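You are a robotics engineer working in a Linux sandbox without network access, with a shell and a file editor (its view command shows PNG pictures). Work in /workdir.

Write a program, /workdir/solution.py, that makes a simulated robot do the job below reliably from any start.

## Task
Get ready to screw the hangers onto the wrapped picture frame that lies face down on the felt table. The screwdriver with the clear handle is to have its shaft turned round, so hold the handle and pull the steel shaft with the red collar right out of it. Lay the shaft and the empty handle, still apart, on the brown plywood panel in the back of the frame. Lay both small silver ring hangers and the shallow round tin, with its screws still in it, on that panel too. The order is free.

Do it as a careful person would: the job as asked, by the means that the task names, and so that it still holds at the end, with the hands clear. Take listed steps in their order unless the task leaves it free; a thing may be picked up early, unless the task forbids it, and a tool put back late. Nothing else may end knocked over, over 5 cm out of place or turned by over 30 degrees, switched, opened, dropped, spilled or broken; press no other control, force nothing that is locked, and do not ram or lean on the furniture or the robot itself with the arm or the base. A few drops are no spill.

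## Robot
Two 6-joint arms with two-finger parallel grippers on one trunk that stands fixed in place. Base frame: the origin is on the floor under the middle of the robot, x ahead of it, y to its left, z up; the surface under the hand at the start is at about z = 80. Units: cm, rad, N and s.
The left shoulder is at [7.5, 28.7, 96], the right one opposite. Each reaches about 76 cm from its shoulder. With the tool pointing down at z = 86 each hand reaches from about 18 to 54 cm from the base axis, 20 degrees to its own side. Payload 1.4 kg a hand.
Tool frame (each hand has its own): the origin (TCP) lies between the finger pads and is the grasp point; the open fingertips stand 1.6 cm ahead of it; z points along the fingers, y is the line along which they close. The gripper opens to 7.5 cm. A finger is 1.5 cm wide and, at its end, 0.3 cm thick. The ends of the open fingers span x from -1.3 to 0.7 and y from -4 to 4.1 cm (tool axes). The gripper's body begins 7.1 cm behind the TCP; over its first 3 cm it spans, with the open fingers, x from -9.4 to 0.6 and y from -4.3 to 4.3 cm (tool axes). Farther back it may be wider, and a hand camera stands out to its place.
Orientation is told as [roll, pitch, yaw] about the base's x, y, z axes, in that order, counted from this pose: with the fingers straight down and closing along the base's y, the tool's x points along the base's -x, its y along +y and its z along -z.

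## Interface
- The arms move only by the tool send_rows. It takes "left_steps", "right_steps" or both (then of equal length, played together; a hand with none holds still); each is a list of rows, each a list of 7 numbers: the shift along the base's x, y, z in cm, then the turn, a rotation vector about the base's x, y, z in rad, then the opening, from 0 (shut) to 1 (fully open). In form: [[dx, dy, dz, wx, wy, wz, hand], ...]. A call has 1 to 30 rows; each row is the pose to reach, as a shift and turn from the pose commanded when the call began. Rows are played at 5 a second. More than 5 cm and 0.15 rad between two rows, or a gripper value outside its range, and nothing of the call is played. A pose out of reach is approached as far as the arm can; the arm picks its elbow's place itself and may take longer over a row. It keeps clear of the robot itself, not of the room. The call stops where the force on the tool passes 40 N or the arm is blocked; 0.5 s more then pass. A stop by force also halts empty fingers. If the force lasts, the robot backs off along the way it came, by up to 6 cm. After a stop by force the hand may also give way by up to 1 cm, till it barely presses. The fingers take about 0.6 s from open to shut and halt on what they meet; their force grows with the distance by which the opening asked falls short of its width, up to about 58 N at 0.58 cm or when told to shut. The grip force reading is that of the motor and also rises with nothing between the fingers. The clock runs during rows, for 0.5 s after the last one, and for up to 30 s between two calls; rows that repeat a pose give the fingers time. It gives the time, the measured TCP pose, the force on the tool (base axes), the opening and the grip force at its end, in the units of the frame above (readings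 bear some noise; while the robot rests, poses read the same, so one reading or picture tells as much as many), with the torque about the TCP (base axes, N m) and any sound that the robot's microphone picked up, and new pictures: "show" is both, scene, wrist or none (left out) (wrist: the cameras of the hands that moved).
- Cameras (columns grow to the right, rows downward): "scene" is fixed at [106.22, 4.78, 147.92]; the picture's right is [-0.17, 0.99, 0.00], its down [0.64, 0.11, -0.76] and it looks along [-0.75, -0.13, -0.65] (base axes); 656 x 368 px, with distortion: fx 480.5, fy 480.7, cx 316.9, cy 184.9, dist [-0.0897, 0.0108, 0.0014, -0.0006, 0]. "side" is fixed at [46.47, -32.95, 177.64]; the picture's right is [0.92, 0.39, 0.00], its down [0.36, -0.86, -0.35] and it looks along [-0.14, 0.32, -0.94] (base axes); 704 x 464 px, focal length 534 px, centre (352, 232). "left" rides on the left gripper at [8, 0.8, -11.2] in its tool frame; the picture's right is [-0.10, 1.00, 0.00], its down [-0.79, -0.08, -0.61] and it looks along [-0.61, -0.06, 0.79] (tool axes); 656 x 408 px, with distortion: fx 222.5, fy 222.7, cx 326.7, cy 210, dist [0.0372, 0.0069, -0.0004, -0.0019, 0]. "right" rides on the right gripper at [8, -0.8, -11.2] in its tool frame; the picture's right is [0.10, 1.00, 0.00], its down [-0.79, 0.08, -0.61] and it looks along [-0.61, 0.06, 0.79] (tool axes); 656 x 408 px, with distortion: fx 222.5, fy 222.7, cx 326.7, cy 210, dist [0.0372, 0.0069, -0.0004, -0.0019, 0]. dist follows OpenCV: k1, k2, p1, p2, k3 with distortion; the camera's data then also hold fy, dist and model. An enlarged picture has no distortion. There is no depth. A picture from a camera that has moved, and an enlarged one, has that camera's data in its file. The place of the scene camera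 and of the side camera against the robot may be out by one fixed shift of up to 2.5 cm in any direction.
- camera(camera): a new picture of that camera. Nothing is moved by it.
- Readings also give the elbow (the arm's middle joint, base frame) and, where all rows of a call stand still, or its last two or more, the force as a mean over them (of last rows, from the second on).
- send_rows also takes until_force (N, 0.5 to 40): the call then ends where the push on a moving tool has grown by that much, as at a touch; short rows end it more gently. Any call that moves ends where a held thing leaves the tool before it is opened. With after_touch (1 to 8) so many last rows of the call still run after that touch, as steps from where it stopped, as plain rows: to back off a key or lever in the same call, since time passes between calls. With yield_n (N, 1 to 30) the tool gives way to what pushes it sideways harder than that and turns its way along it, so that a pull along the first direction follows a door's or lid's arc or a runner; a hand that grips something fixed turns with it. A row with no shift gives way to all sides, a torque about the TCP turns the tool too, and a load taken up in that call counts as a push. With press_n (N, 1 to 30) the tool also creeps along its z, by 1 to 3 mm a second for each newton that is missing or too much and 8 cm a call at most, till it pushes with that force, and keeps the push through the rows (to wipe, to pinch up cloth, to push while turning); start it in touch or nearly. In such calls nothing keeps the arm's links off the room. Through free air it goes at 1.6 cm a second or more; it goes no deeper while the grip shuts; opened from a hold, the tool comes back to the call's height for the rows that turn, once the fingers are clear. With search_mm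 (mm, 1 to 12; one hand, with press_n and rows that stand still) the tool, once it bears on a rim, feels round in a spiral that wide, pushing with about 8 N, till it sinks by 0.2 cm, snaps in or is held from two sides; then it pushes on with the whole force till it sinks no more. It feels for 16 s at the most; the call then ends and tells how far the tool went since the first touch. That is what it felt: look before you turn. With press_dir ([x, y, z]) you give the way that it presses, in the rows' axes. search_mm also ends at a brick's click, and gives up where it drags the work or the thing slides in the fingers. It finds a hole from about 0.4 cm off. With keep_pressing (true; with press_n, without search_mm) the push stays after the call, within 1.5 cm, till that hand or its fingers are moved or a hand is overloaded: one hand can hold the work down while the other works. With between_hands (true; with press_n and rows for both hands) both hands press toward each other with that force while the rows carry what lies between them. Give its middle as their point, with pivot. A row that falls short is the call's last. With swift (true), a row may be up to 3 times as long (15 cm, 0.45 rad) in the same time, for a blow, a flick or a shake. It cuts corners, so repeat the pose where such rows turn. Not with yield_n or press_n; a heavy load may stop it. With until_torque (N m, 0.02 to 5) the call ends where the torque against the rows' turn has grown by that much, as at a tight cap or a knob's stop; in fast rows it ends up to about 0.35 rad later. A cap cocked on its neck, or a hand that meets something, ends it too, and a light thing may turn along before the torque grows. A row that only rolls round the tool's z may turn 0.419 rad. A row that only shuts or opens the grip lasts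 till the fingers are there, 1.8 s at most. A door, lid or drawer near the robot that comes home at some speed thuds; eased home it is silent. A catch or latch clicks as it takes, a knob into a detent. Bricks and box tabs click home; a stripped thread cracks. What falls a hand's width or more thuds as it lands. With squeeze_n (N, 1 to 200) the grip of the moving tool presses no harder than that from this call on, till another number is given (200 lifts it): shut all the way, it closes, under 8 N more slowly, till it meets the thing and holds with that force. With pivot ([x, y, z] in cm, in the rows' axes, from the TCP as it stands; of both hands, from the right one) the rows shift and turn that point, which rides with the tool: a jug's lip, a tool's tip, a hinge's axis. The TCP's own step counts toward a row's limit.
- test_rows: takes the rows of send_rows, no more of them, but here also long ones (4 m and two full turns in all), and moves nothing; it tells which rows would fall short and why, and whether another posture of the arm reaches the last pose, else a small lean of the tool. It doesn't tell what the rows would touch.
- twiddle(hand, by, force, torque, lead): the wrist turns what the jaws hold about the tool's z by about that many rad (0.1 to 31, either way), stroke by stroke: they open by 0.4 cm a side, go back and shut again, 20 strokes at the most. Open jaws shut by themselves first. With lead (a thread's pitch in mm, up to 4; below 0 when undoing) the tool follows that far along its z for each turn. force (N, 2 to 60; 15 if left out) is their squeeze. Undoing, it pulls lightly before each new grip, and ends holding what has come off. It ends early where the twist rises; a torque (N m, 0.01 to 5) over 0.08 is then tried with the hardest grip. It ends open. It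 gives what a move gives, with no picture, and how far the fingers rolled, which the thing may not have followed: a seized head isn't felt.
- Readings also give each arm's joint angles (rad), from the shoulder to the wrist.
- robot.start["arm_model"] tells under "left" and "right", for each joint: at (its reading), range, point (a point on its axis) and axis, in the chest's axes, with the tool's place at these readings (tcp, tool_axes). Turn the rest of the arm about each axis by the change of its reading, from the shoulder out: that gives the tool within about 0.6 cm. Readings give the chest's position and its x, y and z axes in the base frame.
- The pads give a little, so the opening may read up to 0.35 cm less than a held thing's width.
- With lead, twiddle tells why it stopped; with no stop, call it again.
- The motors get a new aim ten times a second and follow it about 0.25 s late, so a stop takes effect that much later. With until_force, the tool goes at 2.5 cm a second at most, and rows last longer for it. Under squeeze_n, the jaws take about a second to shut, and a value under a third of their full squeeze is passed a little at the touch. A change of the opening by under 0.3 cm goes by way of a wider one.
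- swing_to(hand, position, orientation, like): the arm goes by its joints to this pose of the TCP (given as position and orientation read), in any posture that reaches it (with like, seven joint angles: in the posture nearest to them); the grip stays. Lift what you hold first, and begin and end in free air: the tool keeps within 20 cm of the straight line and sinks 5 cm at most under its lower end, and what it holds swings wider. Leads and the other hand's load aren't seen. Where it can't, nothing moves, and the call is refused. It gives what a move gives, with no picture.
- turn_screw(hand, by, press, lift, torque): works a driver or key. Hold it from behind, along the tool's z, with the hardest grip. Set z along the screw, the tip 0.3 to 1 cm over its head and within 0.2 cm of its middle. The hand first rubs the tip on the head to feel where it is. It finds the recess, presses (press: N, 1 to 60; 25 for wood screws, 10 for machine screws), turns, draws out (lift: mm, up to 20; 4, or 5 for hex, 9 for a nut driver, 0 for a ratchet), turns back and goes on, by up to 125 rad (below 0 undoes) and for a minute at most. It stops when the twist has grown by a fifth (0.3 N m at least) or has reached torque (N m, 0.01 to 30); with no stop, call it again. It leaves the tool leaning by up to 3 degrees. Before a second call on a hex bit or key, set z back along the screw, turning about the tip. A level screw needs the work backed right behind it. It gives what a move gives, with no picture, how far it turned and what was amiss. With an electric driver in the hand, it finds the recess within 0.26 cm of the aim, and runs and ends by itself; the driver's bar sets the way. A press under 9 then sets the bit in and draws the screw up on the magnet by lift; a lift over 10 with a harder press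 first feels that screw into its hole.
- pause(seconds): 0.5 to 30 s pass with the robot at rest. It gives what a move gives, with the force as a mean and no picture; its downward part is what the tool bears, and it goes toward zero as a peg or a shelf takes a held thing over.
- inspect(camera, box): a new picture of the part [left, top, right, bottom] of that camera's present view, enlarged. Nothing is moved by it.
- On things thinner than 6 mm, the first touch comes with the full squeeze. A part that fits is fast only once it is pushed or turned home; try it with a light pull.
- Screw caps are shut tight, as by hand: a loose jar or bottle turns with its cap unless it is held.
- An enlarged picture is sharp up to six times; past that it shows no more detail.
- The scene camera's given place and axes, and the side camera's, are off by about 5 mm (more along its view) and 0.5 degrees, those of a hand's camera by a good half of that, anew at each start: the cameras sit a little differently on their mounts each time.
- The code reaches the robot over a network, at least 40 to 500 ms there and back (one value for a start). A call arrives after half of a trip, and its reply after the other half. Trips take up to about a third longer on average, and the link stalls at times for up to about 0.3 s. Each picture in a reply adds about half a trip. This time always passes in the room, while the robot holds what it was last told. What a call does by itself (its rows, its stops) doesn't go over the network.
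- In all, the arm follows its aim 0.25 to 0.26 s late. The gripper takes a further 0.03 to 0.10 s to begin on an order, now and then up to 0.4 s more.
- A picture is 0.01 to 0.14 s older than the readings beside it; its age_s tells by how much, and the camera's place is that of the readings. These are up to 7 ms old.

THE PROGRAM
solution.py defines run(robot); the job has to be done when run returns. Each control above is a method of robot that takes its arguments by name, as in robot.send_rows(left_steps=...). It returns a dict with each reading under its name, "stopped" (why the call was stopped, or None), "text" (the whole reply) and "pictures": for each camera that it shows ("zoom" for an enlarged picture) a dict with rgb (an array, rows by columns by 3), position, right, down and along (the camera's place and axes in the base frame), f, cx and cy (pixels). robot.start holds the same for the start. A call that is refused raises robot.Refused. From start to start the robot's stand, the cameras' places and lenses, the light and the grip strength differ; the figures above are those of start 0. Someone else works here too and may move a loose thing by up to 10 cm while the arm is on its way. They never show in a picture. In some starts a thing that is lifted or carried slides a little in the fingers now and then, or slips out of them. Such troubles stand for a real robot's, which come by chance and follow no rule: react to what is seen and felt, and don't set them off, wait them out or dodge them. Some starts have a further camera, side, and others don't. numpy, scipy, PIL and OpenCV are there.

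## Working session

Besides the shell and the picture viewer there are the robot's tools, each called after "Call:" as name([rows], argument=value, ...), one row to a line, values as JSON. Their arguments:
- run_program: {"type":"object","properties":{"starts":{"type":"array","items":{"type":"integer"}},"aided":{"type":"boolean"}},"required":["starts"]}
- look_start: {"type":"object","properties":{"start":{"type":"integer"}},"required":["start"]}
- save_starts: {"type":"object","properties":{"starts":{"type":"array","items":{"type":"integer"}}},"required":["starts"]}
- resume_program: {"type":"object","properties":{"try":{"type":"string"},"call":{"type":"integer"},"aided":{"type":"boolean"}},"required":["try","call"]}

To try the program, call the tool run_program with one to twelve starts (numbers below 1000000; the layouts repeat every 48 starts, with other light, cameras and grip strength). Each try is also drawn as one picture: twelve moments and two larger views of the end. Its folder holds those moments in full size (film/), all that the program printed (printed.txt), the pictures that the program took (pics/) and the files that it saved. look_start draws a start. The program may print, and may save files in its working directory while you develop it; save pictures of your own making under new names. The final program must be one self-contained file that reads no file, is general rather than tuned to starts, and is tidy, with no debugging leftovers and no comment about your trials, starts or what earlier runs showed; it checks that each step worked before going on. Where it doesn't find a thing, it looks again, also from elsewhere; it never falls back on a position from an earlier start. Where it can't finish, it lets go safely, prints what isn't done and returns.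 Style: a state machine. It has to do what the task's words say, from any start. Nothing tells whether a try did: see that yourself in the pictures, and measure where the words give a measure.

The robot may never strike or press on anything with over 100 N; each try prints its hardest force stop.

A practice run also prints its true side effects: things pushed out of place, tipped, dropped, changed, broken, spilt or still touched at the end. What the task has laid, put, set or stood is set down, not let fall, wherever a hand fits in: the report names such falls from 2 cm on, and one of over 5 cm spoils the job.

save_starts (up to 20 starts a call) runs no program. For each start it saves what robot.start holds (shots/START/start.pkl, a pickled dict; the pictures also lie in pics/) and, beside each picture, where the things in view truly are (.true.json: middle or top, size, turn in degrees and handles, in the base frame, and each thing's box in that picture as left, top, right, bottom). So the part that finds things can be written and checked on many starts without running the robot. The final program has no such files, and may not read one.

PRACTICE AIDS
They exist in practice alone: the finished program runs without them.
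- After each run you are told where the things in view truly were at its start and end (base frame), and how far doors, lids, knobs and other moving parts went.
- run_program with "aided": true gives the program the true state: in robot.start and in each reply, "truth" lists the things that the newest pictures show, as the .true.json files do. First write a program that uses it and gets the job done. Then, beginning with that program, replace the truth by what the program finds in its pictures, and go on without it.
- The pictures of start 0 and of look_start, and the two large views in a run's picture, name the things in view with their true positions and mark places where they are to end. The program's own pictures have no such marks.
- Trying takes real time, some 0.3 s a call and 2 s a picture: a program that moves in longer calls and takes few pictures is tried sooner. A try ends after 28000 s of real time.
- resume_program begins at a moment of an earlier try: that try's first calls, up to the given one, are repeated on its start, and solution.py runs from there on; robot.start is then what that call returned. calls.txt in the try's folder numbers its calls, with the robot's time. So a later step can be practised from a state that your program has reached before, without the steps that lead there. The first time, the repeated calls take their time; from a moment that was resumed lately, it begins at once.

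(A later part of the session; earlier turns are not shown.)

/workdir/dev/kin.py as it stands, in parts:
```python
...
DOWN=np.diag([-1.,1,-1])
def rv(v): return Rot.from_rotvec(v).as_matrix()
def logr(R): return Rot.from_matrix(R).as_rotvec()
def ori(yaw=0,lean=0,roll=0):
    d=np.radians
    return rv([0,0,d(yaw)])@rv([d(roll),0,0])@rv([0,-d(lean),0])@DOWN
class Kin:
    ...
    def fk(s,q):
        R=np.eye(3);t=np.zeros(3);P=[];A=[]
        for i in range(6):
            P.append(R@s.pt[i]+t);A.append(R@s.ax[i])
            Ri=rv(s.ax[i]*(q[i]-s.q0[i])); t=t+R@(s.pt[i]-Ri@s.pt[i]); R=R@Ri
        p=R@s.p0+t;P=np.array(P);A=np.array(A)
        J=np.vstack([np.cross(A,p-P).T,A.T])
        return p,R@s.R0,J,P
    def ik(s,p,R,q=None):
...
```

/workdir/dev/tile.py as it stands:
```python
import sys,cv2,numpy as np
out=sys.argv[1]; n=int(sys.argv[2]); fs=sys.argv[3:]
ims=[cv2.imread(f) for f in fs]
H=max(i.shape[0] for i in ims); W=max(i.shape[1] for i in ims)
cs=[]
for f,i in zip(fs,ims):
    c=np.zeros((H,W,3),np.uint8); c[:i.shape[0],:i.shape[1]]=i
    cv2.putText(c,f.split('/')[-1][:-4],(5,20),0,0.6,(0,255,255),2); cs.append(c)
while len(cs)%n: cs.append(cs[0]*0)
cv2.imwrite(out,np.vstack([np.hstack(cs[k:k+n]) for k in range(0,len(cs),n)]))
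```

```bash
cd /workdir; ls runs/003_start0; head -22 runs/003_start0/printed.txt; python3 -c "
import pickle
s,l=pickle.load(open('runs/003_start0/log.pkl','rb'))
print(l[36][1]['text']);print(l[39][1]['text'])"; P=runs/003_start0/pics; python3 dev/tile.py view/a.png 3 $P/013_right.png $P/016_right.png $P/019_right.png $P/021_right.png $P/030_right.png $P/031_right.png $P/033_right.png $P/035_right.png $P/044_left.png
```

```text
calls.txt
film
film.png
log.pkl
pics
printed.txt
solution.py
1 go left 1.0 [24.72, 12.74, 103.34] [-0.3 -0.2 -2.9] F [3.7, -4.1, 2.6] w 7.5 0.0 
2 go right 2.0 [23.94, -45.3, 103.49] [-0.7 -0.1 -0.1] F [1.5, -1.8, 2.1] w 7.53 0.1 
13 R right 5.6 [34.57, -24.83, 100.06] [0.4 0.2 0.1] F [-5.2, -1.4, -1.1] w 7.53 0.0 
14 R right 7.4 [35.14, -12.0, 100.13] [ 0.6 -0.2  0.2] F [-4.1, -2.6, -2.1] w 7.53 0.0 
15 R right 8.4 [37.46, -11.9, 99.97] [ 0.1 -0.6  0. ] F [-5.1, -2.3, -3.2] w 7.53 0.2 
16 R right 9.6 [39.89, -16.39, 99.78] [ 0.1 -1.  -0.2] F [-3.5, -2.2, -2.9] w 7.53 0.0 
17 R right 11.5 [45.06, -24.95, 92.08] [-0.4  0.3 -0.2] F [-8.5, -1.2, -2.2] w 7.53 0.1 
18 R right 13.3 [44.96, -12.01, 91.3] [  0.1 -13.8   0.6] F [2.7, 1.6, -0.2] w 7.53 0.0 
19 R right 14.7 [45.14, -12.1, 92.14] [  0.1 -30.2  -0.2] F [4.6, 1.8, 0.9] w 7.53 0.1 
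20 R right 16.2 [47.16, -10.94, 88.05] [  0.7 -31.4  -0.5] F [1.4, -0.4, 0.4] w 7.53 0.0 
21 R right 17.4 [46.94, -11.02, 84.85] [ -0.4 -29.9   0.1] F [-2.4, -2.1, 1.0] w 7.53 0.0 
22 R right 18.5 [46.52, -11.28, 85.54] [ -1.2 -28.4   0.6] F [0.4, 0.1, -2.9] w 7.53 0.1 
23 R right 19.5 [45.59, -10.75, 87.74] [  0.7 -30.9  -0.3] F [4.1, 0.8, 0.3] w 7.53 0.1 
24 R right 20.5 [46.69, -10.89, 87.43] [  0.6 -30.7  -0.3] F [-7.9, -3.6, -0.1] w 7.53 0.1 
25 R right 21.6 [47.18, -13.0, 86.87] [ -0.2 -29.9   0.1] F [-4.5, -1.6, 0.3] w 7.53 0.1 
26 R right 22.6 [46.88, -11.11, 87.13] [  0.2 -29.9   0.1] F [-4.9, -2.9, 0.1] w 7.53 0.1 
27 R right 23.6 [47.01, -9.03, 86.87] [  0.3 -29.9   0.1] F [-5.1, -3.4, -0.7] w 7.53 0.1 
28 R right 24.6 [46.79, -10.9, 86.05] [ -1.  -28.8   0.1] F [4.1, 2.3, -1.7] w 7.53 0.1 
29 R right 26.9 [47.11, -20.0, 92.51] [  0.5 -25.5  44.6] F [-4.3, 0.6, -2.7] w 7.53 0.1 
30 R right 29.1 [53.21, -16.3, 92.56] [-11.7 -24.8  94.7] F [-5.7, -1.1, -0.6] w 7.53 0.1 
31 R right 30.3 [53.17, -15.81, 87.38] [-11.3 -24.8  95. ] F [0.7, 0.3, 1.9] w 7.53 0.1 
32 R right 32.7 [44.58, -15.07, 90.69] [ 1.7 -9.1 44.8] F [0.7, -0.4, -1.5] w 7.53 0.1 
time: 43.5
left_position: [24.7, 12.86, 103.35]
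left_orientation: [-0.005, -0.002, -0.049]
left_ft_force: [1.3, -0.9, 0.6]
left_torque: [0.01, -0.01, 0.04]
left_grip_width: 7.5
left_grasp_force: 0.0
left_joint angles: [0.644, 0.079, 0.0, 1.529, 1.529, 1.569, 0.595]
left_elbow: [9.4, 27.6, 122.48]
right_position: [39.9, 4.58, 91.54]
right_orientation: [0.014, -0.34, 0.65]
right_ft_force: [-6.7, -6.6, -1.7]
right_torque: [0.02, -0.01, -0.04]
right_grip_width: 7.53
right_grasp_force: 0.1
right_joint angles: [0.796, 0.717, 0.0, 1.103, 0.983, 1.606, 0.138]
right_elbow: [19.69, -16.22, 115.83]
right hand out of reach, approached as far as the arm can: row 2 (row 2: the arm would meet the other arm; short by 0.9 cm and 0.035 rad)
right joints allow a turn about the tool's z of: [1.92, 0.0]
chest position: [0.0, -0.0, 95.99]
chest axes: [[1.0, 0.0, 0.0], [0.0, 1.0, 0.0], [0.0, 0.0, 1.0]]
time: 49.0
left_position: [24.7, 12.86, 103.36]
left_orientation: [-0.005, -0.002, -0.049]
left_ft_force: [0.5, -0.8, 0.6]
left_torque: [-0.02, 0.0, 0.04]
left_grip_width: 7.5
left_grasp_force: 0.1
left_joint angles: [0.644, 0.079, 0.0, 1.529, 1.529, 1.569, 0.595]
left_elbow: [9.4, 27.6, 122.48]
right_position: [25.34, -35.16, 103.14]
right_orientation: [-0.007, 0.002, 0.005]
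right_ft_force: [2.4, -0.2, 0.4]
right_torque: [-0.08, -0.01, -0.04]
right_grip_width: 7.53
right_grasp_force: 0.0
right_joint angles: [-0.208, -0.093, 0.0, 1.709, 1.527, 1.578, -0.213]
right_elbow: [5.37, -30.06, 122.31]
right hand out of reach, approached as far as the arm can: row 5 (row 5: joint 4 at its end (1 is at the shoulder); short by 2.6 cm and 0.0 rad)
right joints allow a turn about the tool's z of: [1.222, -0.698]
chest position: [0.0, -0.0, 95.99]
chest axes: [[1.0, 0.0, 0.0], [0.0, 1.0, 0.0], [0.0, 0.0, 1.0]][ WARN:0@0.054] global loadsave.cpp:275 findDecoder imread_('runs/003_start0/pics/031_right.png'): can't open/read file: check file path/integrity
[ WARN:0@0.064] global loadsave.cpp:275 findDecoder imread_('runs/003_start0/pics/035_right.png'): can't open/read file: check file path/integrity
[ WARN:0@0.064] global loadsave.cpp:275 findDecoder imread_('runs/003_start0/pics/044_left.png'): can't open/read file: check file path/integrity
Traceback (most recent call last):
  File "/workdir/dev/tile.py", line 4, in <module>
    H=max(i.shape[0] for i in ims); W=max(i.shape[1] for i in ims)
  File "/workdir/dev/tile.py", line 4, in <genexpr>
    H=max(i.shape[0] for i in ims); W=max(i.shape[1] for i in ims)
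          ^^^^^^^
AttributeError: 'NoneType' object has no attribute 'shape'
```

View /workdir/view/a.png

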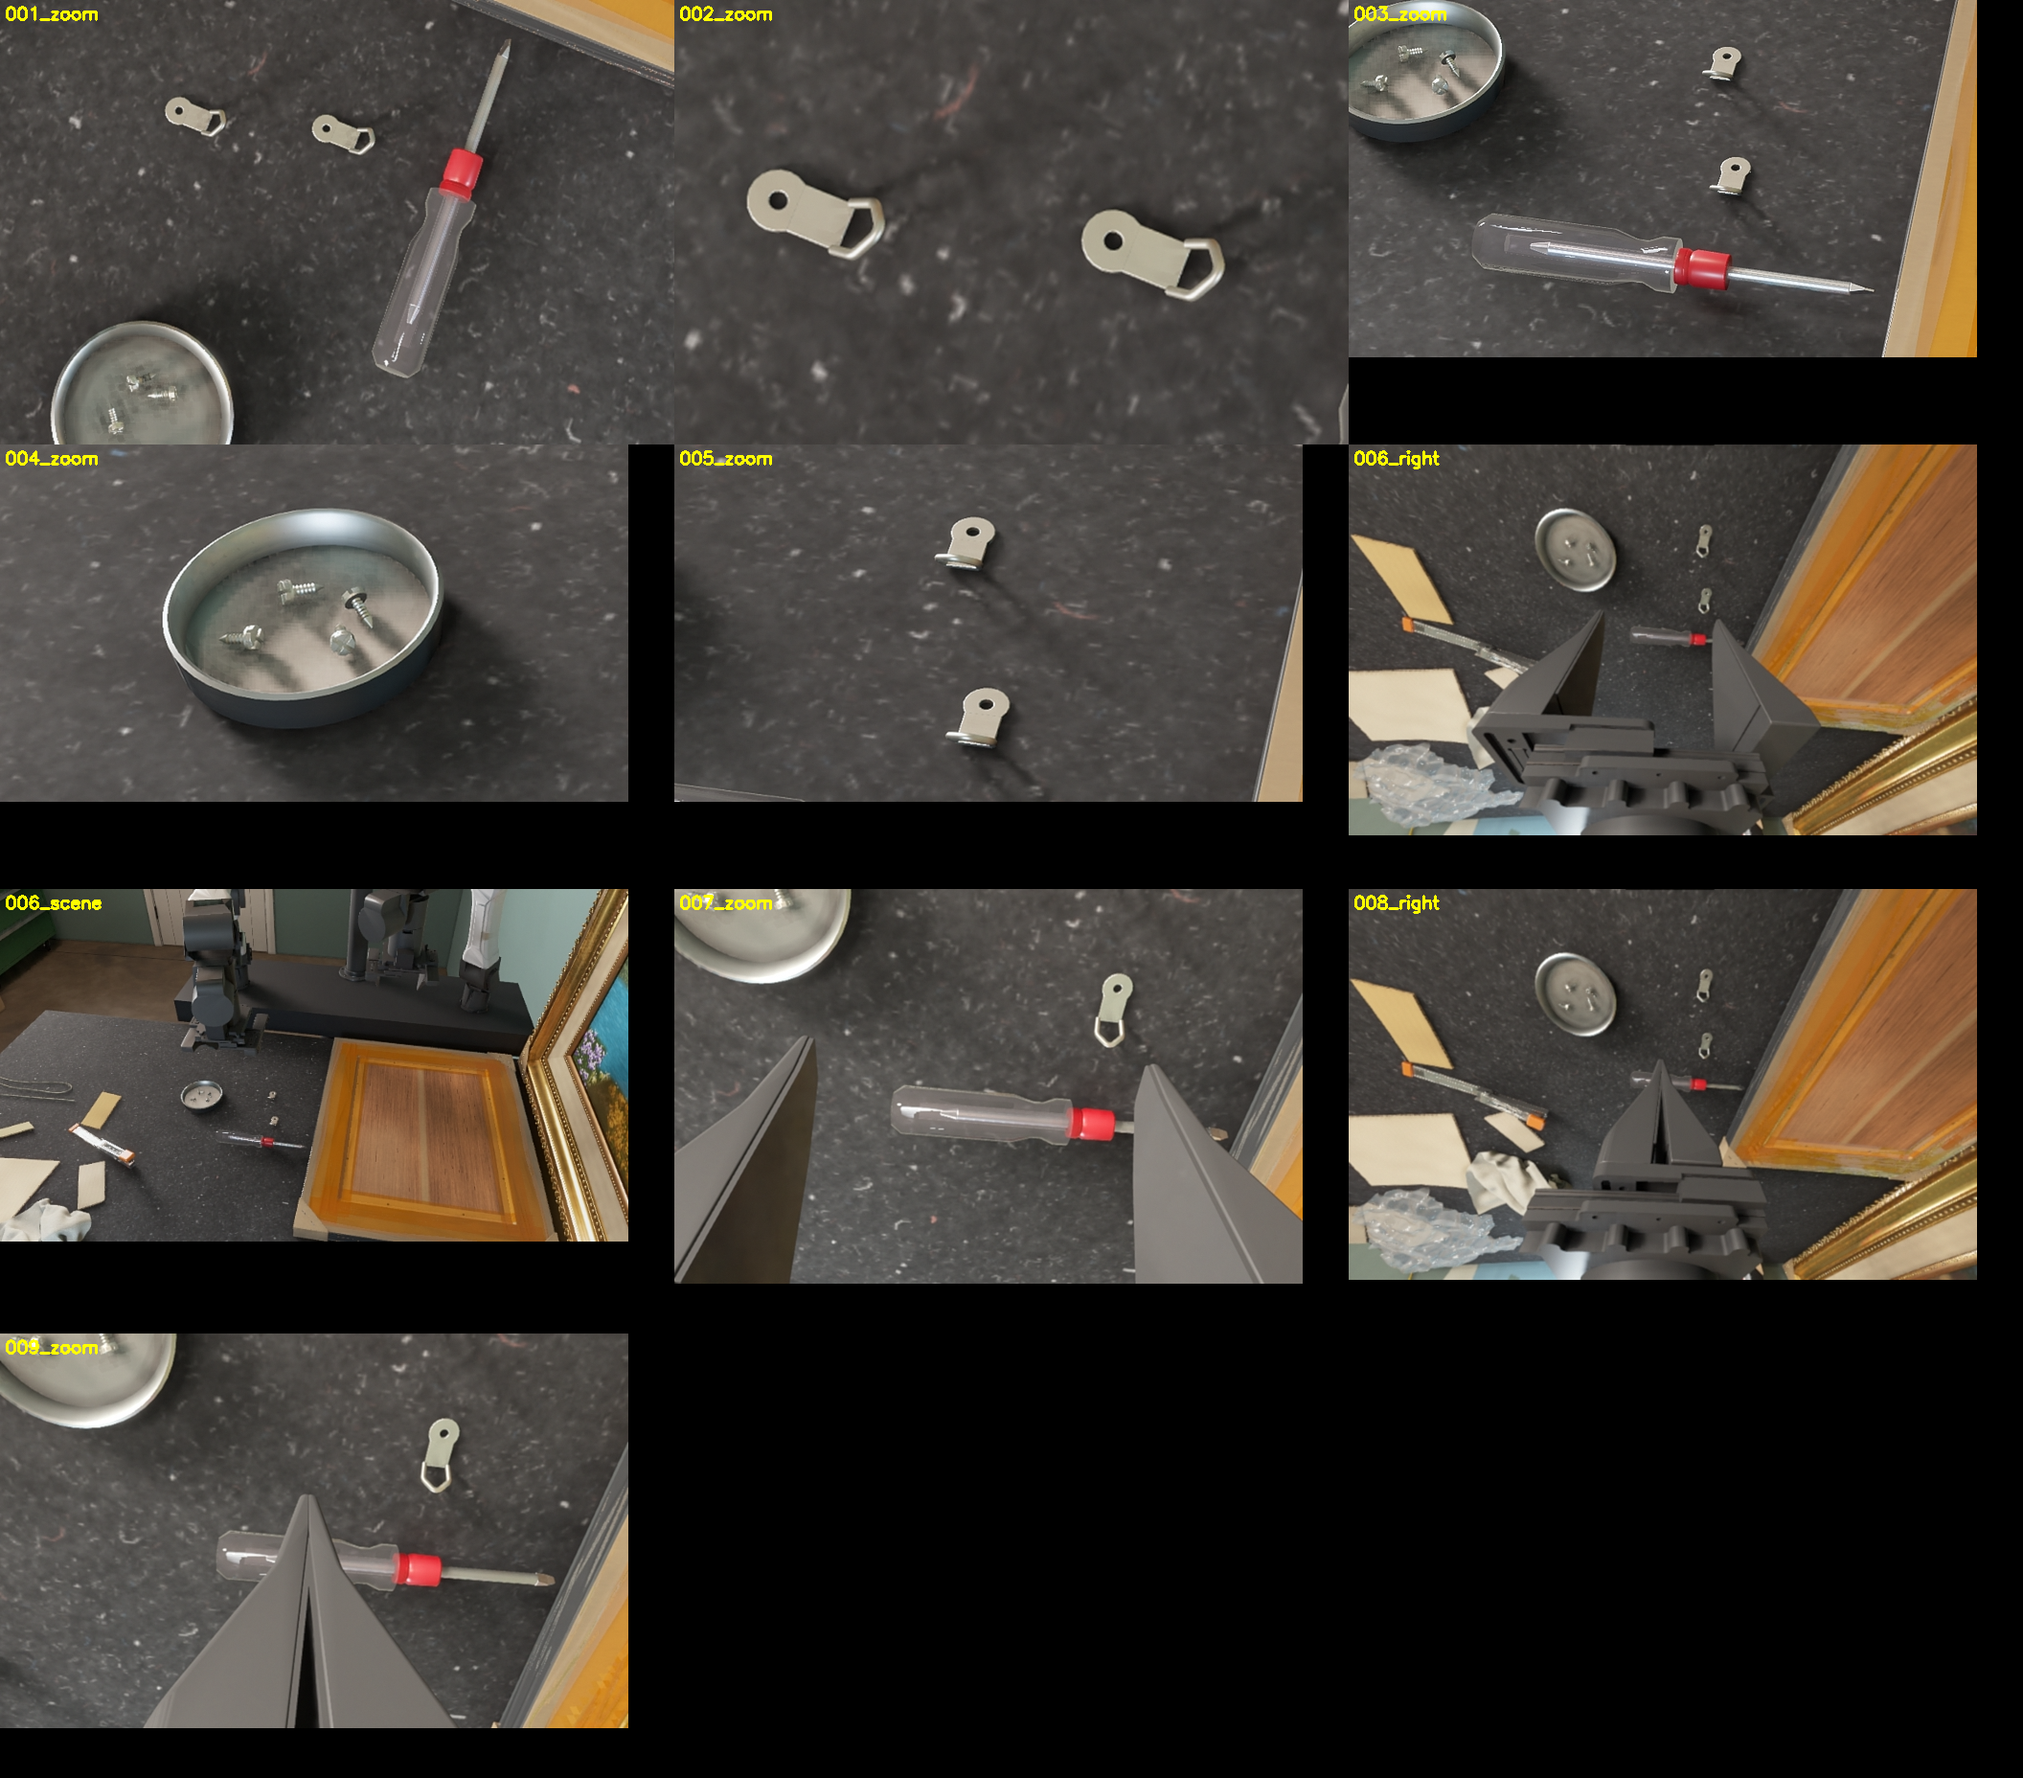

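```bash
cd /workdir; cat > dev/vis.py <<'E'
import cv2
class Cam:
    def __init__(s,pic):
        s.rgb=pic['rgb']; s.c=np.array(pic['position'],float)
        s.R=Rot.from_matrix(np.array([pic['right'],pic['down'],pic['along']]).T).as_matrix()
        s.K=np.array([[pic['f'],0,pic['cx']-0.5],[0,pic.get('fy',pic['f']),pic['cy']-0.5],[0,0,1.]])
        s.dist=np.array(pic.get('dist',np.zeros(5)),float)
    def project(s,P):
        q=(np.asarray(P,float)-s.c)@s.R; z=np.where(q[...,2]>0.3,q[...,2],np.nan)
        x,y=q[...,0]/z,q[...,1]/z; k1,k2,p1,p2,k3=s.dist; r2=x*x+y*y
        r2=np.where(r2<3.5,r2,np.nan)
        f=1+r2*(k1+r2*(k2+r2*k3))
        u=x*f+2*p1*x*y+p2*(r2+2*x*x); v=y*f+p1*(r2+2*y*y)+2*p2*x*y
        return np.stack([u*s.K[0,0]+s.K[0,2],v*s.K[1,1]+s.K[1,2]],-1)
    def norm(s,uv):
        return cv2.undistortPoints(np.asarray(uv,float).reshape(-1,1,2),s.K,s.dist).reshape(-1,2)
    def rays(s,uv):
        n=s.norm(uv); return np.c_[n,np.ones(len(n))]@s.R.T
    def hit(s,uv,z):
        d=s.rays(uv); return s.c+d*((z-s.c[2])/d[:,2])[:,None]
    def ortho(s,x0,x1,y0,y1,res,z=80):
        X,Y=np.meshgrid(np.arange(x0,x1,res),np.arange(y0,y1,res),indexing='ij')
        uv=np.nan_to_num(s.project(np.stack([X,Y,np.full_like(X,z)],-1)),nan=-9).astype(np.float32)
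        h,w=s.rgb.shape[:2]
        ok=(uv[...,0]>1)&(uv[...,0]<w-2)&(uv[...,1]>1)&(uv[...,1]<h-2)
        return cv2.remap(s.rgb,uv[...,0],uv[...,1],cv2.INTER_CUBIC),ok
E
cat > dev/reg1.py <<'E'
import pickle,sys; exec(open('dev/kin.py').read()); exec(open('dev/vis.py').read())
from scipy.optimize import least_squares
np.set_printoptions(precision=2,suppress=True,linewidth=170)
st,log=pickle.load(open(sys.argv[1],'rb'))
B=(22,72,-48,0); res=0.06
sift=cv2.SIFT_create(6000,contrastThreshold=0.015)
def feats(c):
    im,ok=c.ortho(*B,res); g=cv2.cvtColor(im,cv2.COLOR_RGB2GRAY).astype(np.float32)
    g=np.log(g+8); g=np.clip((g-cv2.GaussianBlur(g,(0,0),12))*200+100,0,255).astype(np.uint8)
    k,d=sift.detectAndCompute(g,cv2.erode(ok.astype(np.uint8),np.ones((9,9))))
    if d is None: return np.zeros((0,3)),np.zeros((0,128),np.float32)
    P=np.array([[B[0]+q.pt[1]*res,B[2]+q.pt[0]*res,80] for q in k]); return P,d
refs=[Cam(r['pictures']['zoom']) for t,r in log if t=='z'][:4]
F=[feats(c) for c in refs]; RP=np.vstack([f[0] for f in F]); RD=np.vstack([f[1] for f in F]); print(len(RP))
im=np.zeros_like(refs[0].ortho(*B,res)[0])
for c in refs: o,ok=c.ortho(*B,res); im[ok]=o[ok]
cv2.imwrite('view/a.png',im[:,:,::-1])
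out=[]
for i,(t,r) in enumerate(log):
    if t not in 'RL': continue
    h='right' if t=='R' else 'left'
    if h not in r['pictures']: continue
    c=Cam(r['pictures'][h]); P,D=feats(c)
    if len(P)<10: continue
    near=(np.linalg.norm(P[:,None,:2]-RP[None,:,:2],axis=2)<6).astype(np.uint8)
    m=[a for a in cv2.BFMatcher().match(D,RD,near) if a.distance<260]
    a=P[[q.queryIdx for q in m]]; b=RP[[q.trainIdx for q in m]]
    if len(a)<8: continue
    H,inl=cv2.findHomography(a[:,:2],b[:,:2],cv2.USAC_MAGSAC,0.15,maxIters=20000); inl=inl.ravel()>0
    uv=c.project(a[inl]); b=b[inl]; c0,R0=c.c.copy(),c.R.copy()
    def f(x):
        c.c=c0+x[:3]; c.R=rv(x[3:])@R0; return np.nan_to_num(c.project(b)-uv).ravel()
    o=least_squares(f,np.zeros(6),loss='soft_l1',f_scale=0.5); e=f(o.x)
    p=np.array(r[h+'_position']); dR=rv(o.x[3:]); pt=c.c+dR@(p-c0)
    Rt=Rot.from_euler('xyz',r[h+'_orientation']).as_matrix()@DOWN
    print(i+1,t,len(m),inl.sum(),'rms %.2f'%np.median(abs(e)),'p',p,'dTCP',pt-p,'dRot',np.degrees(o.x[3:]),'tool',np.degrees(Rt.T@o.x[3:]))
    out.append((h,r[h+'_joint angles'],pt-p,o.x[3:],inl.sum(),r[h+'_ft_force']))
pickle.dump(out,open('dev/errs.pkl','wb'))
E
python3 dev/reg1.py runs/003_start0/log.pkl
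```

```text
13870
13 R 1162 705 rms 0.14 p [ 34.57 -24.83 100.06] dTCP [ 0.33 -0.06  0.23] dRot [1.98 1.79 2.12] tool [-1.98  1.8  -2.12]
14 R 1055 688 rms 0.13 p [ 35.14 -12.   100.13] dTCP [ 0.47 -0.18  0.13] dRot [0.8  2.41 2.15] tool [-0.81  2.43 -2.12]
15 R 1039 634 rms 0.14 p [ 37.46 -11.9   99.97] dTCP [ 0.4  -0.06  0.14] dRot [0.85 2.29 2.35] tool [-0.88  2.3  -2.33]
16 R 1037 649 rms 0.14 p [ 39.89 -16.39  99.78] dTCP [ 0.44 -0.12  0.14] dRot [1.12 2.27 2.24] tool [-1.15  2.28 -2.22]
17 R 1286 726 rms 0.15 p [ 45.06 -24.95  92.08] dTCP [ 0.59 -0.19  0.12] dRot [2.05 1.93 2.2 ] tool [-2.03  1.92 -2.22]
18 R 1106 723 rms 0.14 p [ 44.96 -12.01  91.3 ] dTCP [ 0.48 -0.38 -0.23] dRot [0.22 2.71 2.71] tool [-0.88  2.72 -2.57]
19 R 802 542 rms 0.14 p [ 45.14 -12.1   92.14] dTCP [ 0.49 -0.46 -0.44] dRot [-0.98  2.72  2.96] tool [-0.63  2.73 -3.05]
20 R 854 539 rms 0.15 p [ 47.16 -10.94  88.05] dTCP [ 0.59 -0.57 -0.47] dRot [-1.05  2.71  2.93] tool [-0.61  2.74 -3.03]
21 R 813 590 rms 0.16 p [ 46.94 -11.02  84.85] dTCP [ 0.56 -0.59 -0.46] dRot [-0.91  2.75  2.99] tool [-0.71  2.73 -3.06]
22 R 902 677 rms 0.16 p [ 46.52 -11.28  85.54] dTCP [ 0.5  -0.51 -0.53] dRot [-0.87  2.84  2.99] tool [-0.69  2.78 -3.09]
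23 R 853 622 rms 0.14 p [ 45.59 -10.75  87.74] dTCP [ 0.52 -0.54 -0.5 ] dRot [-1.08  2.75  3.  ] tool [-0.61  2.78 -3.1 ]
24 R 848 580 rms 0.15 p [ 46.69 -10.89  87.43] dTCP [ 0.42 -0.37 -0.44] dRot [-1.03  2.66  3.25] tool [-0.76  2.69 -3.3 ]
25 R 861 645 rms 0.17 p [ 47.18 -13.    86.87] dTCP [ 0.45 -0.34 -0.41] dRot [-0.82  2.61  3.09] tool [-0.83  2.6  -3.09]
26 R 817 561 rms 0.16 p [ 46.88 -11.11  87.13] dTCP [ 0.59 -0.58 -0.43] dRot [-0.9   2.72  2.99] tool [-0.72  2.73 -3.03]
27 R 871 587 rms 0.16 p [47.01 -9.03 86.87] dTCP [ 0.59 -0.56 -0.47] dRot [-1.03  2.72  2.98] tool [-0.6   2.73 -3.08]
28 R 866 627 rms 0.16 p [ 46.79 -10.9   86.05] dTCP [ 0.48 -0.38 -0.52] dRot [-0.87  2.79  3.17] tool [-0.77  2.73 -3.24]
29 R 1271 869 rms 0.15 p [ 47.11 -20.    92.51] dTCP [ 0.41  0.03 -0.08] dRot [0.57 1.44 2.92] tool [-2.54  0.64 -2.02]
30 R 1247 785 rms 0.15 p [ 53.21 -16.3   92.56] dTCP [ 0.44 -0.13 -0.07] dRot [0.75 1.24 2.38] tool [-2.07 -1.17 -1.46]
31 R 1209 865 rms 0.17 p [ 53.17 -15.81  87.38] dTCP [ 0.47 -0.16 -0.13] dRot [0.74 1.3  2.45] tool [-2.14 -1.17 -1.51]
32 R 1672 1213 rms 0.16 p [ 44.58 -15.07  90.69] dTCP [ 0.49 -0.2  -0.16] dRot [0.77 2.34 2.44] tool [-2.55  1.18 -2.03]
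33 R 863 553 rms 0.15 p [ 43.12 -22.73  88.47] dTCP [ 0.32 -0.12 -0.27] dRot [0.28 2.41 3.19] tool [-1.63  2.38 -2.79]
34 R 1155 681 rms 0.15 p [ 42.99 -23.09  88.34] dTCP [ 0.26 -0.24  0.  ] dRot [1.46 2.49 2.67] tool [-0.05  2.83 -2.72]
35 R 1214 870 rms 0.16 p [ 40.07 -10.16  91.94] dTCP [ 0.72 -0.31  0.27] dRot [1.36 0.12 1.58] tool [-1.34  1.21 -1.05]
36 R 753 489 rms 0.16 p [39.96  0.18 92.15] dTCP [ 0.66 -0.39 -0.42] dRot [-0.95  2.43  2.71] tool [-1.08  2.61 -2.48]
37 R 360 197 rms 0.17 p [39.9   4.58 91.54] dTCP [ 0.73 -0.47 -0.52] dRot [-1.35  2.1   2.82] tool [-1.13  2.53 -2.56]
38 R 362 212 rms 0.17 p [39.99  4.72 91.41] dTCP [ 0.76 -0.47 -0.52] dRot [-1.48  2.18  2.82] tool [-1.07  2.67 -2.58]
39 R 1038 662 rms 0.14 p [ 30.36 -24.75  99.73] dTCP [0.3  0.03 0.19] dRot [1.82 1.85 2.19] tool [-1.84  1.85 -2.18]
41 L 755 429 rms 0.13 p [ 34.73   9.97 100.23] dTCP [0.16 0.77 0.18] dRot [0.38 2.8  0.25] tool [ 0.61  2.75 -0.26]
42 L 875 569 rms 0.13 p [35.11  0.02 98.34] dTCP [ 0.33  1.27 -0.37] dRot [1.52 3.11 0.02] tool [ 0.75  3.37 -0.24]
43 L 1190 904 rms 0.14 p [40.08 -4.86 92.07] dTCP [ 0.47  1.37 -0.77] dRot [ 1.71  3.06 -0.29] tool [ 0.71  3.45 -0.01]
44 L 656 391 rms 0.13 p [39.94 -0.15 90.96] dTCP [ 0.37  0.87 -0.24] dRot [ 0.38  3.02 -0.33] tool [-0.32  2.4  -1.89]
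45 L 255 51 rms 0.13 p [44.95 10.08 92.56] dTCP [0.47 0.64 0.06] dRot [-0.91  2.81  0.09] tool [ 0.89  1.92 -2.06]
46 L 267 70 rms 0.14 p [45.1  20.11 90.23] dTCP [0.29 0.77 0.12] dRot [-1.01  2.8   0.58] tool [ 1.    2.8  -0.63]
```

```bash
cd /workdir; cat > dev/fit1.py <<'E'
import pickle,sys; exec(open('dev/kin.py').read())
np.set_printoptions(precision=2,suppress=True,linewidth=170)
st,log=pickle.load(open(sys.argv[1],'rb')); E=pickle.load(open('dev/errs.pkl','rb'))
K=Kin(st['arm_model']['right'])
def sk(v): return np.array([[0,-v[2],v[1]],[v[2],0,-v[0]],[-v[1],v[0],0]])
for mode in (0,1,2):
  A=[];y=[]
  for h,q,dp,dr,n,F in E:
    if h!='right': continue
    q=np.array(q)[[0,1,3,4,5,6]]; p,R,J,P=K.fk(q)
    T=np.zeros((6,6)); T[:3,:3]=R; T[3:,3:]=R
    G=np.eye(6); G[:3,3:]=-sk(p-[45,-15,80]); S=np.r_[p-[45,-15,80],0,0,0][:,None]
    tau=J[2]/30
    ft=J[:3].T@np.array(F)/100
    a=np.hstack([J*0.04,T*[.3,.3,.3,.03,.03,.03],G*[1.5,1.5,.3,.01,.01,.01],S*0.02]+([J*tau*0.01] if mode>0 else [])+([J*np.tanh(ft*2)*0.003] if mode>1 else []))
    W=np.array([1,1,1,25,25,25.])/0.07
    A.append(a*W[:,None]); y.append(np.r_[dp,dr]*W)
  A=np.vstack(A);y=np.concatenate(y); x=np.linalg.solve(A.T@A+np.eye(A.shape[1]),A.T@y)
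  r=((y-A@x).reshape(-1,6))/W; print(mode,'rms',r[:,:3].std(0),np.degrees(r[:,3:].std(0)),'max',abs(r[:,:3]).max(0)); print(' joints deg',np.degrees(x[:6]*.04),'tool',x[6:9]*.3,np.degrees(x[9:12]*.03),'map',x[12:15]*[1.5,1.5,.3],np.degrees(x[15:18]*.01),x[18]*.02,x[19:])
e=[]
for t,r in log:
    if t=='R':
        p,R,J,P=K.fk(np.array(r['right_joint angles'])[[0,1,3,4,5,6]]); e.append(np.r_[p-r['right_position'],np.degrees(logr(R@(Rot.from_euler('xyz',r['right_orientation']).as_matrix()@DOWN).T))])
print(np.abs(e).max(0))
E
python3 dev/fit1.py runs/003_start0/log.pkl; cat > dev/lt.py <<'E'
import sys,pickle,cv2,numpy as np
# lt.py log n scale idx[:cam]...
st,log=pickle.load(open(sys.argv[1],'rb')); n=int(sys.argv[2]); sc=float(sys.argv[3]); cs=[]
for a in sys.argv[4:]:
    i,_,c=a.partition(':'); P=log[int(i)-1][1]['pictures']; im=P[c or list(P)[-1]]['rgb'][:,:,::-1]
    im=cv2.resize(im,None,fx=sc*656/im.shape[1],fy=sc*656/im.shape[1],interpolation=cv2.INTER_AREA)
    o=np.zeros((int(433*sc),im.shape[1],3),np.uint8); o[:im.shape[0]]=im[:o.shape[0]]
    cv2.putText(o,a+' '+log[int(i)-1][0],(5,20),0,0.6,(0,255,255),2); cs.append(o)
while len(cs)%n: cs.append(cs[0]*0)
cv2.imwrite('view/a.png',np.vstack([np.hstack(cs[k:k+n]) for k in range(0,len(cs),n)]))
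E
python3 dev/lt.py runs/003_start0/log.pkl 2 1 21 31 33 46
```

```text
0 rms [0.04 0.07 0.03] [0.09 0.18 0.12] max [0.1  0.13 0.07]
 joints deg [-0.9   0.55  0.45  1.67 -2.56 -1.85] tool [-0.21  0.05 -0.15] [-0.22  0.02 -1.18] map [ 1.42 -0.07  0.18] [-0.45 -0.87  0.01] 0.010491305574748923 []
1 rms [0.04 0.07 0.04] [0.05 0.08 0.11] max [0.09 0.13 0.08]
 joints deg [-0.87  0.08  0.66  1.7  -2.51 -1.85] tool [-0.19  0.05 -0.04] [-0.17  0.05 -1.18] map [ 1.47 -0.03  0.29] [-0.31 -0.96  0.  ] 0.010522600968657132 [ 0.   -0.57  0.35 -1.3  -1.43  0.3 ]
2 rms [0.04 0.05 0.03] [0.05 0.08 0.11] max [0.09 0.09 0.07]
 joints deg [-0.9   0.16  0.55  1.81 -2.53 -1.86] tool [-0.18  0.06 -0.11] [-0.19  0.05 -1.19] map [ 1.44 -0.02  0.19] [-0.32 -0.96  0.  ] 0.010414231357964035 [ 0.   -0.56  0.5  -1.3  -1.71  0.47  0.83  0.13 -0.13 -0.07  0.38  0.74]
[0.07 0.05 0.06 0.1  0.14 0.18]
```

View /workdir/view/a.png

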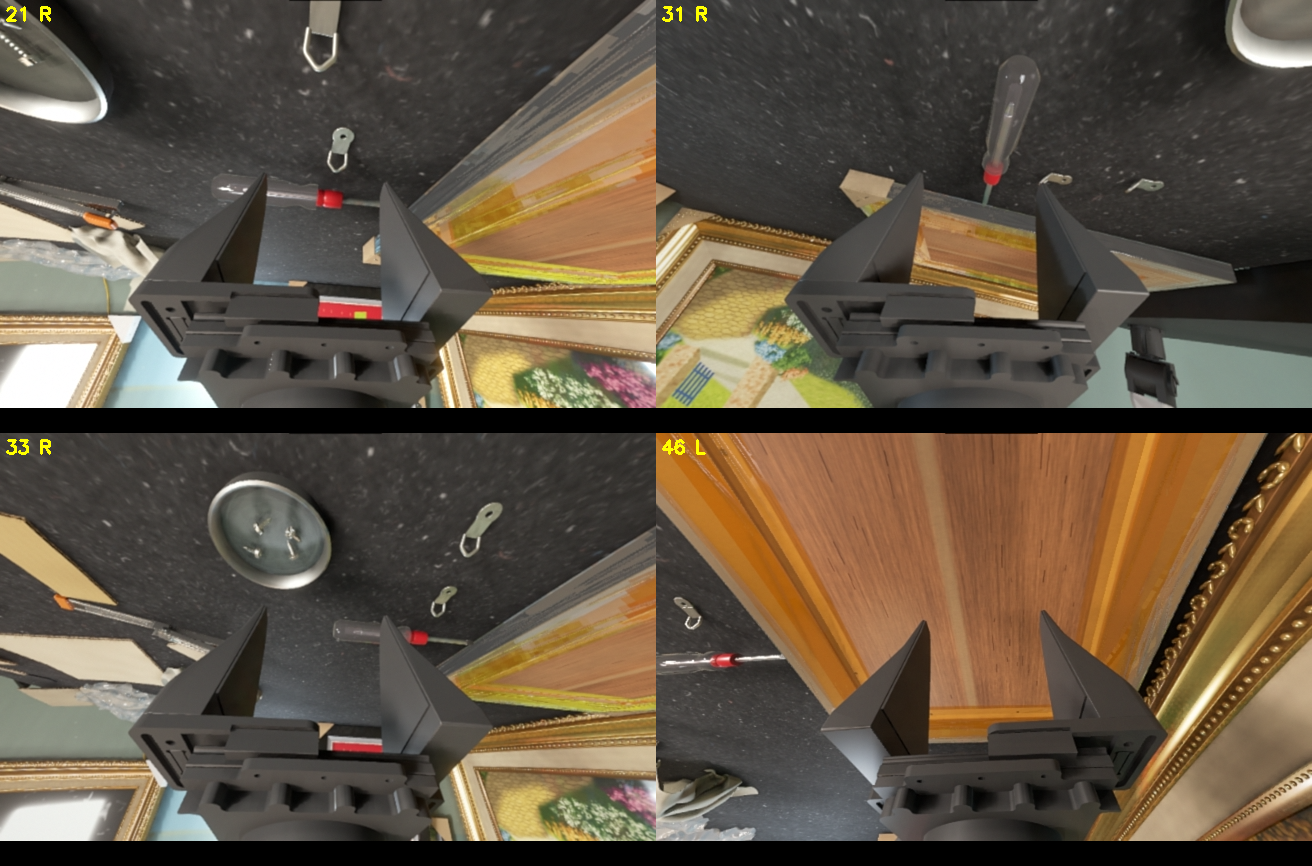

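```bash
cd /workdir; cat > dev/k2.py <<'E'
import pickle,sys; exec(open('dev/kin.py').read())
np.set_printoptions(precision=2,suppress=True,linewidth=150)
s=pickle.load(open('shots/0/start.pkl','rb'))
K={h:Kin(s['arm_model'][h]) for h in('left','right')}
def t(h,p,o):
    q,e=K[h].ik(np.array(p,float),ori(*o)); print(h,p,o,'q',q,'err %.2f'%e,'j4 at',K[h].fk(q)[3][3])
for p,o in [((33,-32,99),(-15,5,0)),((44,-28,97),(40,10,0)),((52,-18,95),(90,15,-15)),((46,-14,96),(0,10,0)),((38,-12,96),(-10,15,35)),((36,-12,100),(20,5,0)),((37,2,97),(50,15,0)),((41,15,90),(52,30,0)),((42,14,86),(0,25,45)),((34,14,86),(0,25,45)),((42,14,86),(20,25,45)),((42,14,86),(20,30,35))]: t('right',p,o)
for p,o in [((40,18,100),(0,5,0)),((40,2,97),(-50,15,0)),((42,-4,95),(-75,20,15)),((42,4,94),(0,15,-40)),((22,30,104),(0,15,0)),((24,30,116),(0,35,0)),((48,14,86),(0,15,-45)),((56,14,86),(0,15,-45)),((56,14,86),(0,25,-45)),((48,16,86),(20,25,-45)),((55,19,86),(20,25,-45)),((48,16,86),(20,25,-55))]: t('left',p,o)
E
python3 dev/k2.py
```

```text
right (33, -32, 99) (-15, 5, 0) q [-0.09  0.08  1.69  1.28  1.59  0.17] err 0.00 j4 at [ 35.2  -32.71 123.32]
right (44, -28, 97) (40, 10, 0) q [ 0.07  0.43  1.32  1.25  1.47 -0.62] err 0.00 j4 at [ 44.06 -27.15 121.47]
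right (52, -18, 95) (90, 15, -15) q [ 0.28  0.54  1.27  1.01  1.39 -1.3 ] err 0.00 j4 at [ 45.28 -18.7  118.63]
right (46, -14, 96) (0, 10, 0) q [0.37 0.66 1.   1.31 1.63 0.36] err 0.00 j4 at [ 46.33 -14.44 120.45]
right (38, -12, 96) (-10, 15, 35) q [0.27 0.04 2.01 0.56 1.17 0.64] err 0.00 j4 at [ 32.58 -22.72 116.45]
right (36, -12, 100) (20, 5, 0) q [0.53 0.4  1.25 1.4  1.59 0.18] err 0.00 j4 at [ 38.2  -11.32 124.32]
right (37, 2, 97) (50, 15, 0) q [ 0.8   0.64  1.01  1.23  1.55 -0.07] err 0.01 j4 at [ 35.63   0.58 121.35]
right (41, 15, 90) (52, 30, 0) q [0.91 0.96 0.77 0.88 1.57 0.  ] err 0.01 j4 at [ 35.95   8.52 113.01]
right (42, 14, 86) (0, 25, 45) q [ 0.77  0.7   1.67 -0.1   1.4   1.03] err 0.00 j4 at [ 34.93  -1.9  102.77]
right (34, 14, 86) (0, 25, 45) q [ 0.91  0.53  1.96 -0.23  1.51  1.12] err 0.00 j4 at [ 27.48  -2.46 102.72]
right (42, 14, 86) (20, 25, 45) q [0.71 0.81 1.46 0.11 1.1  0.73] err 0.01 j4 at [ 39.32  -1.64 103.29]
right (42, 14, 86) (20, 30, 35) q [0.76 0.77 1.45 0.17 1.31 0.68] err 0.01 j4 at [ 37.38   0.02 105.02]
left (40, 18, 100) (0, 5, 0) q [0.31 0.45 1.18 1.43 1.6  0.31] err 0.00 j4 at [ 42.35  18.18 124.33]
left (40, 2, 97) (-50, 15, 0) q [ 0.69  0.61  1.05  1.22  1.52 -0.18] err 0.01 j4 at [ 38.49   3.23 121.36]
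left (42, -4, 95) (-75, 20, 15) q [ 0.82  0.64  1.13  0.94  1.63 -0.55] err 0.00 j4 at [ 35.2   -1.4  118.28]
left (42, 4, 94) (0, 15, -40) q [0.39 0.34 1.77 0.46 1.08 0.64] err 0.00 j4 at [ 38.24  16.59 113.4 ]
left (22, 30, 104) (0, 15, 0) q [ 0.   -0.46  1.92  1.42  1.57  0.  ] err 0.00 j4 at [ 20.03  29.99 128.35]
left (24, 30, 116) (0, 35, 0) q [ 0.   -0.45  1.44  1.54  1.57  0.  ] err 0.07 j4 at [ 13.82  29.99 138.21]
left (48, 14, 86) (0, 15, -45) q [0.09 0.61 1.73 0.36 0.85 0.37] err 0.00 j4 at [ 44.82  26.44 104.87]
left (56, 14, 86) (0, 15, -45) q [0.08 0.91 1.19 0.61 0.85 0.35] err 0.00 j4 at [ 52.89  26.39 104.9 ]
left (56, 14, 86) (0, 25, -45) q [0.09 0.76 1.52 0.23 0.92 0.49] err 0.00 j4 at [ 48.56  26.34 103.92]
left (48, 16, 86) (20, 25, -45) q [ 0.11  0.38  2.2  -0.23  1.17  0.81] err 0.00 j4 at [ 35.76  26.77 103.12]
left (55, 19, 86) (20, 25, -45) q [ 0.02  0.58  1.86 -0.07  1.11  0.74] err 0.00 j4 at [ 42.89  29.3  103.27]
left (48, 16, 86) (20, 25, -55) q [ 0.06  0.43  2.29 -0.49  1.03  0.91] err 0.00 j4 at [ 34.52  28.33 100.2 ]
```

```bash
cd /workdir; cat > dev/base.py <<'E'
import pickle,time
class Rb:
    def __init__(s,robot):
        s.r=robot; s.last=robot.start; s.log=[]; s.grip={'left':1.,'right':1.}
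        s.cmd={h:s.pose(h) for h in s.grip}
    def rec(s,tag,r):
        r=dict(r); r['cmd']=dict(s.cmd); s.log.append((tag,r))
        if 'right_position' in r: s.last=r
        return r
    def pose(s,h):
        return np.array(s.last[h+'_position']),Rot.from_euler('xyz',s.last[h+'_orientation']).as_matrix()@DOWN
    def go(s,h,p=None,R=None,g=None,v=3.,tag='go',hold=1,**k):
        p0,R0=s.cmd[h]; p=p0 if p is None else np.array(p,float); R=R0 if R is None else R
        d=p-p0; w=logr(R@R0.T); g=s.grip[h] if g is None else g; s.grip[h]=g
        n=int(min(28,max(1,np.ceil(max(np.linalg.norm(d)/v,np.linalg.norm(w)/0.12)))))
        rows=[list(d*i/n)+list(w*i/n)+[g] for i in range(1,n+1)]; rows+=[rows[-1]]*hold
        s.cmd[h]=(p,R)
        r=s.rec(tag,s.r.send_rows(**{h+'_steps':rows},**k)); s.say(tag,h); return r
    def say(s,tag,h):
        r=s.last
        print(len(s.log),tag,h,r['time'],r[h+'_position'],np.round(s.pose(h)[0]-s.cmd[h][0],2),'F',r[h+'_ft_force'],'w',r[h+'_grip_width'],r[h+'_grasp_force'],r['stopped'] or '',[l for l in r['text'].split('\n') if 'reach' in l] or '')
    def save(s):
        pickle.dump((s.r.start,s.log),open('log.pkl','wb'))
E
cat > dev/e2.py <<'E'
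def run(robot):
    b=Rb(robot)
    b.go('right',(33,-32,99),ori(-15,5,0),tag='R',show='wrist')
    for p,o in [((42,4,94),(0,15,-40)),((42,-4,95),(-75,20,15)),((40,2,97),(-50,15,0)),((40,16,100),(0,5,0))]:
        b.go('left',p,ori(*o),tag='L',show='wrist')
    b.rec('Lz',robot.inspect(camera='left',box=[246,130,406,230]))
    b.go('left',(22,30,104),ori(0,15,0),tag='L',show='wrist')
    for p,o in [((44,-28,97),(40,10,0)),((52,-18,95),(90,15,-15)),((46,-14,96),(0,10,0)),((38,-12,96),(-10,15,35)),((36,-12,100),(20,5,0)),((37,2,97),(50,15,0)),((41,15,90),(52,30,0))]:
        b.go('right',p,ori(*o),tag='R',show='wrist')
    b.rec('Rz',robot.inspect(camera='right',box=[246,130,406,230]))
    b.go('right',(42,-12,88),ori(0,28,0),tag='R',show='wrist',g=0.5)
    for p,o in [((42,-12,86),(0,28,0)),((42,-12,85),(0,28,0)),((42.5,-12,85),(0,28,0)),((42,-12,85),(0,28,0)),((42,-12.5,85),(0,28,0)),((42,-12,85),(0,28,0)),((42,-12,85.5),(0,28,0)),((42,-12,86),(0,28,0)),((42,-12,87),(0,28,0)),((42,-12,86),(0,28,0))]:
        b.go('right',p,ori(*o),tag='f')
    b.go('right',(52,-16,88),ori(90,28,0),tag='R',show='both')
    c=Cam(robot.start['pictures']['scene']); u,v=c.project(np.array([52,-20,92.]))
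    b.rec('z',robot.inspect(camera='scene',box=[int(u-120),int(max(0,v-68)),int(u+120),int(v+68)]))
    u,v=c.project(np.array([52,-16,88.]))
    b.rec('z',robot.inspect(camera='scene',box=[int(u-54),int(v-30),int(u+54),int(v+30)]))
    b.save()
E
cat dev/kin.py dev/vis.py dev/base.py dev/e2.py > solution.py
```

```text
(no output)
```

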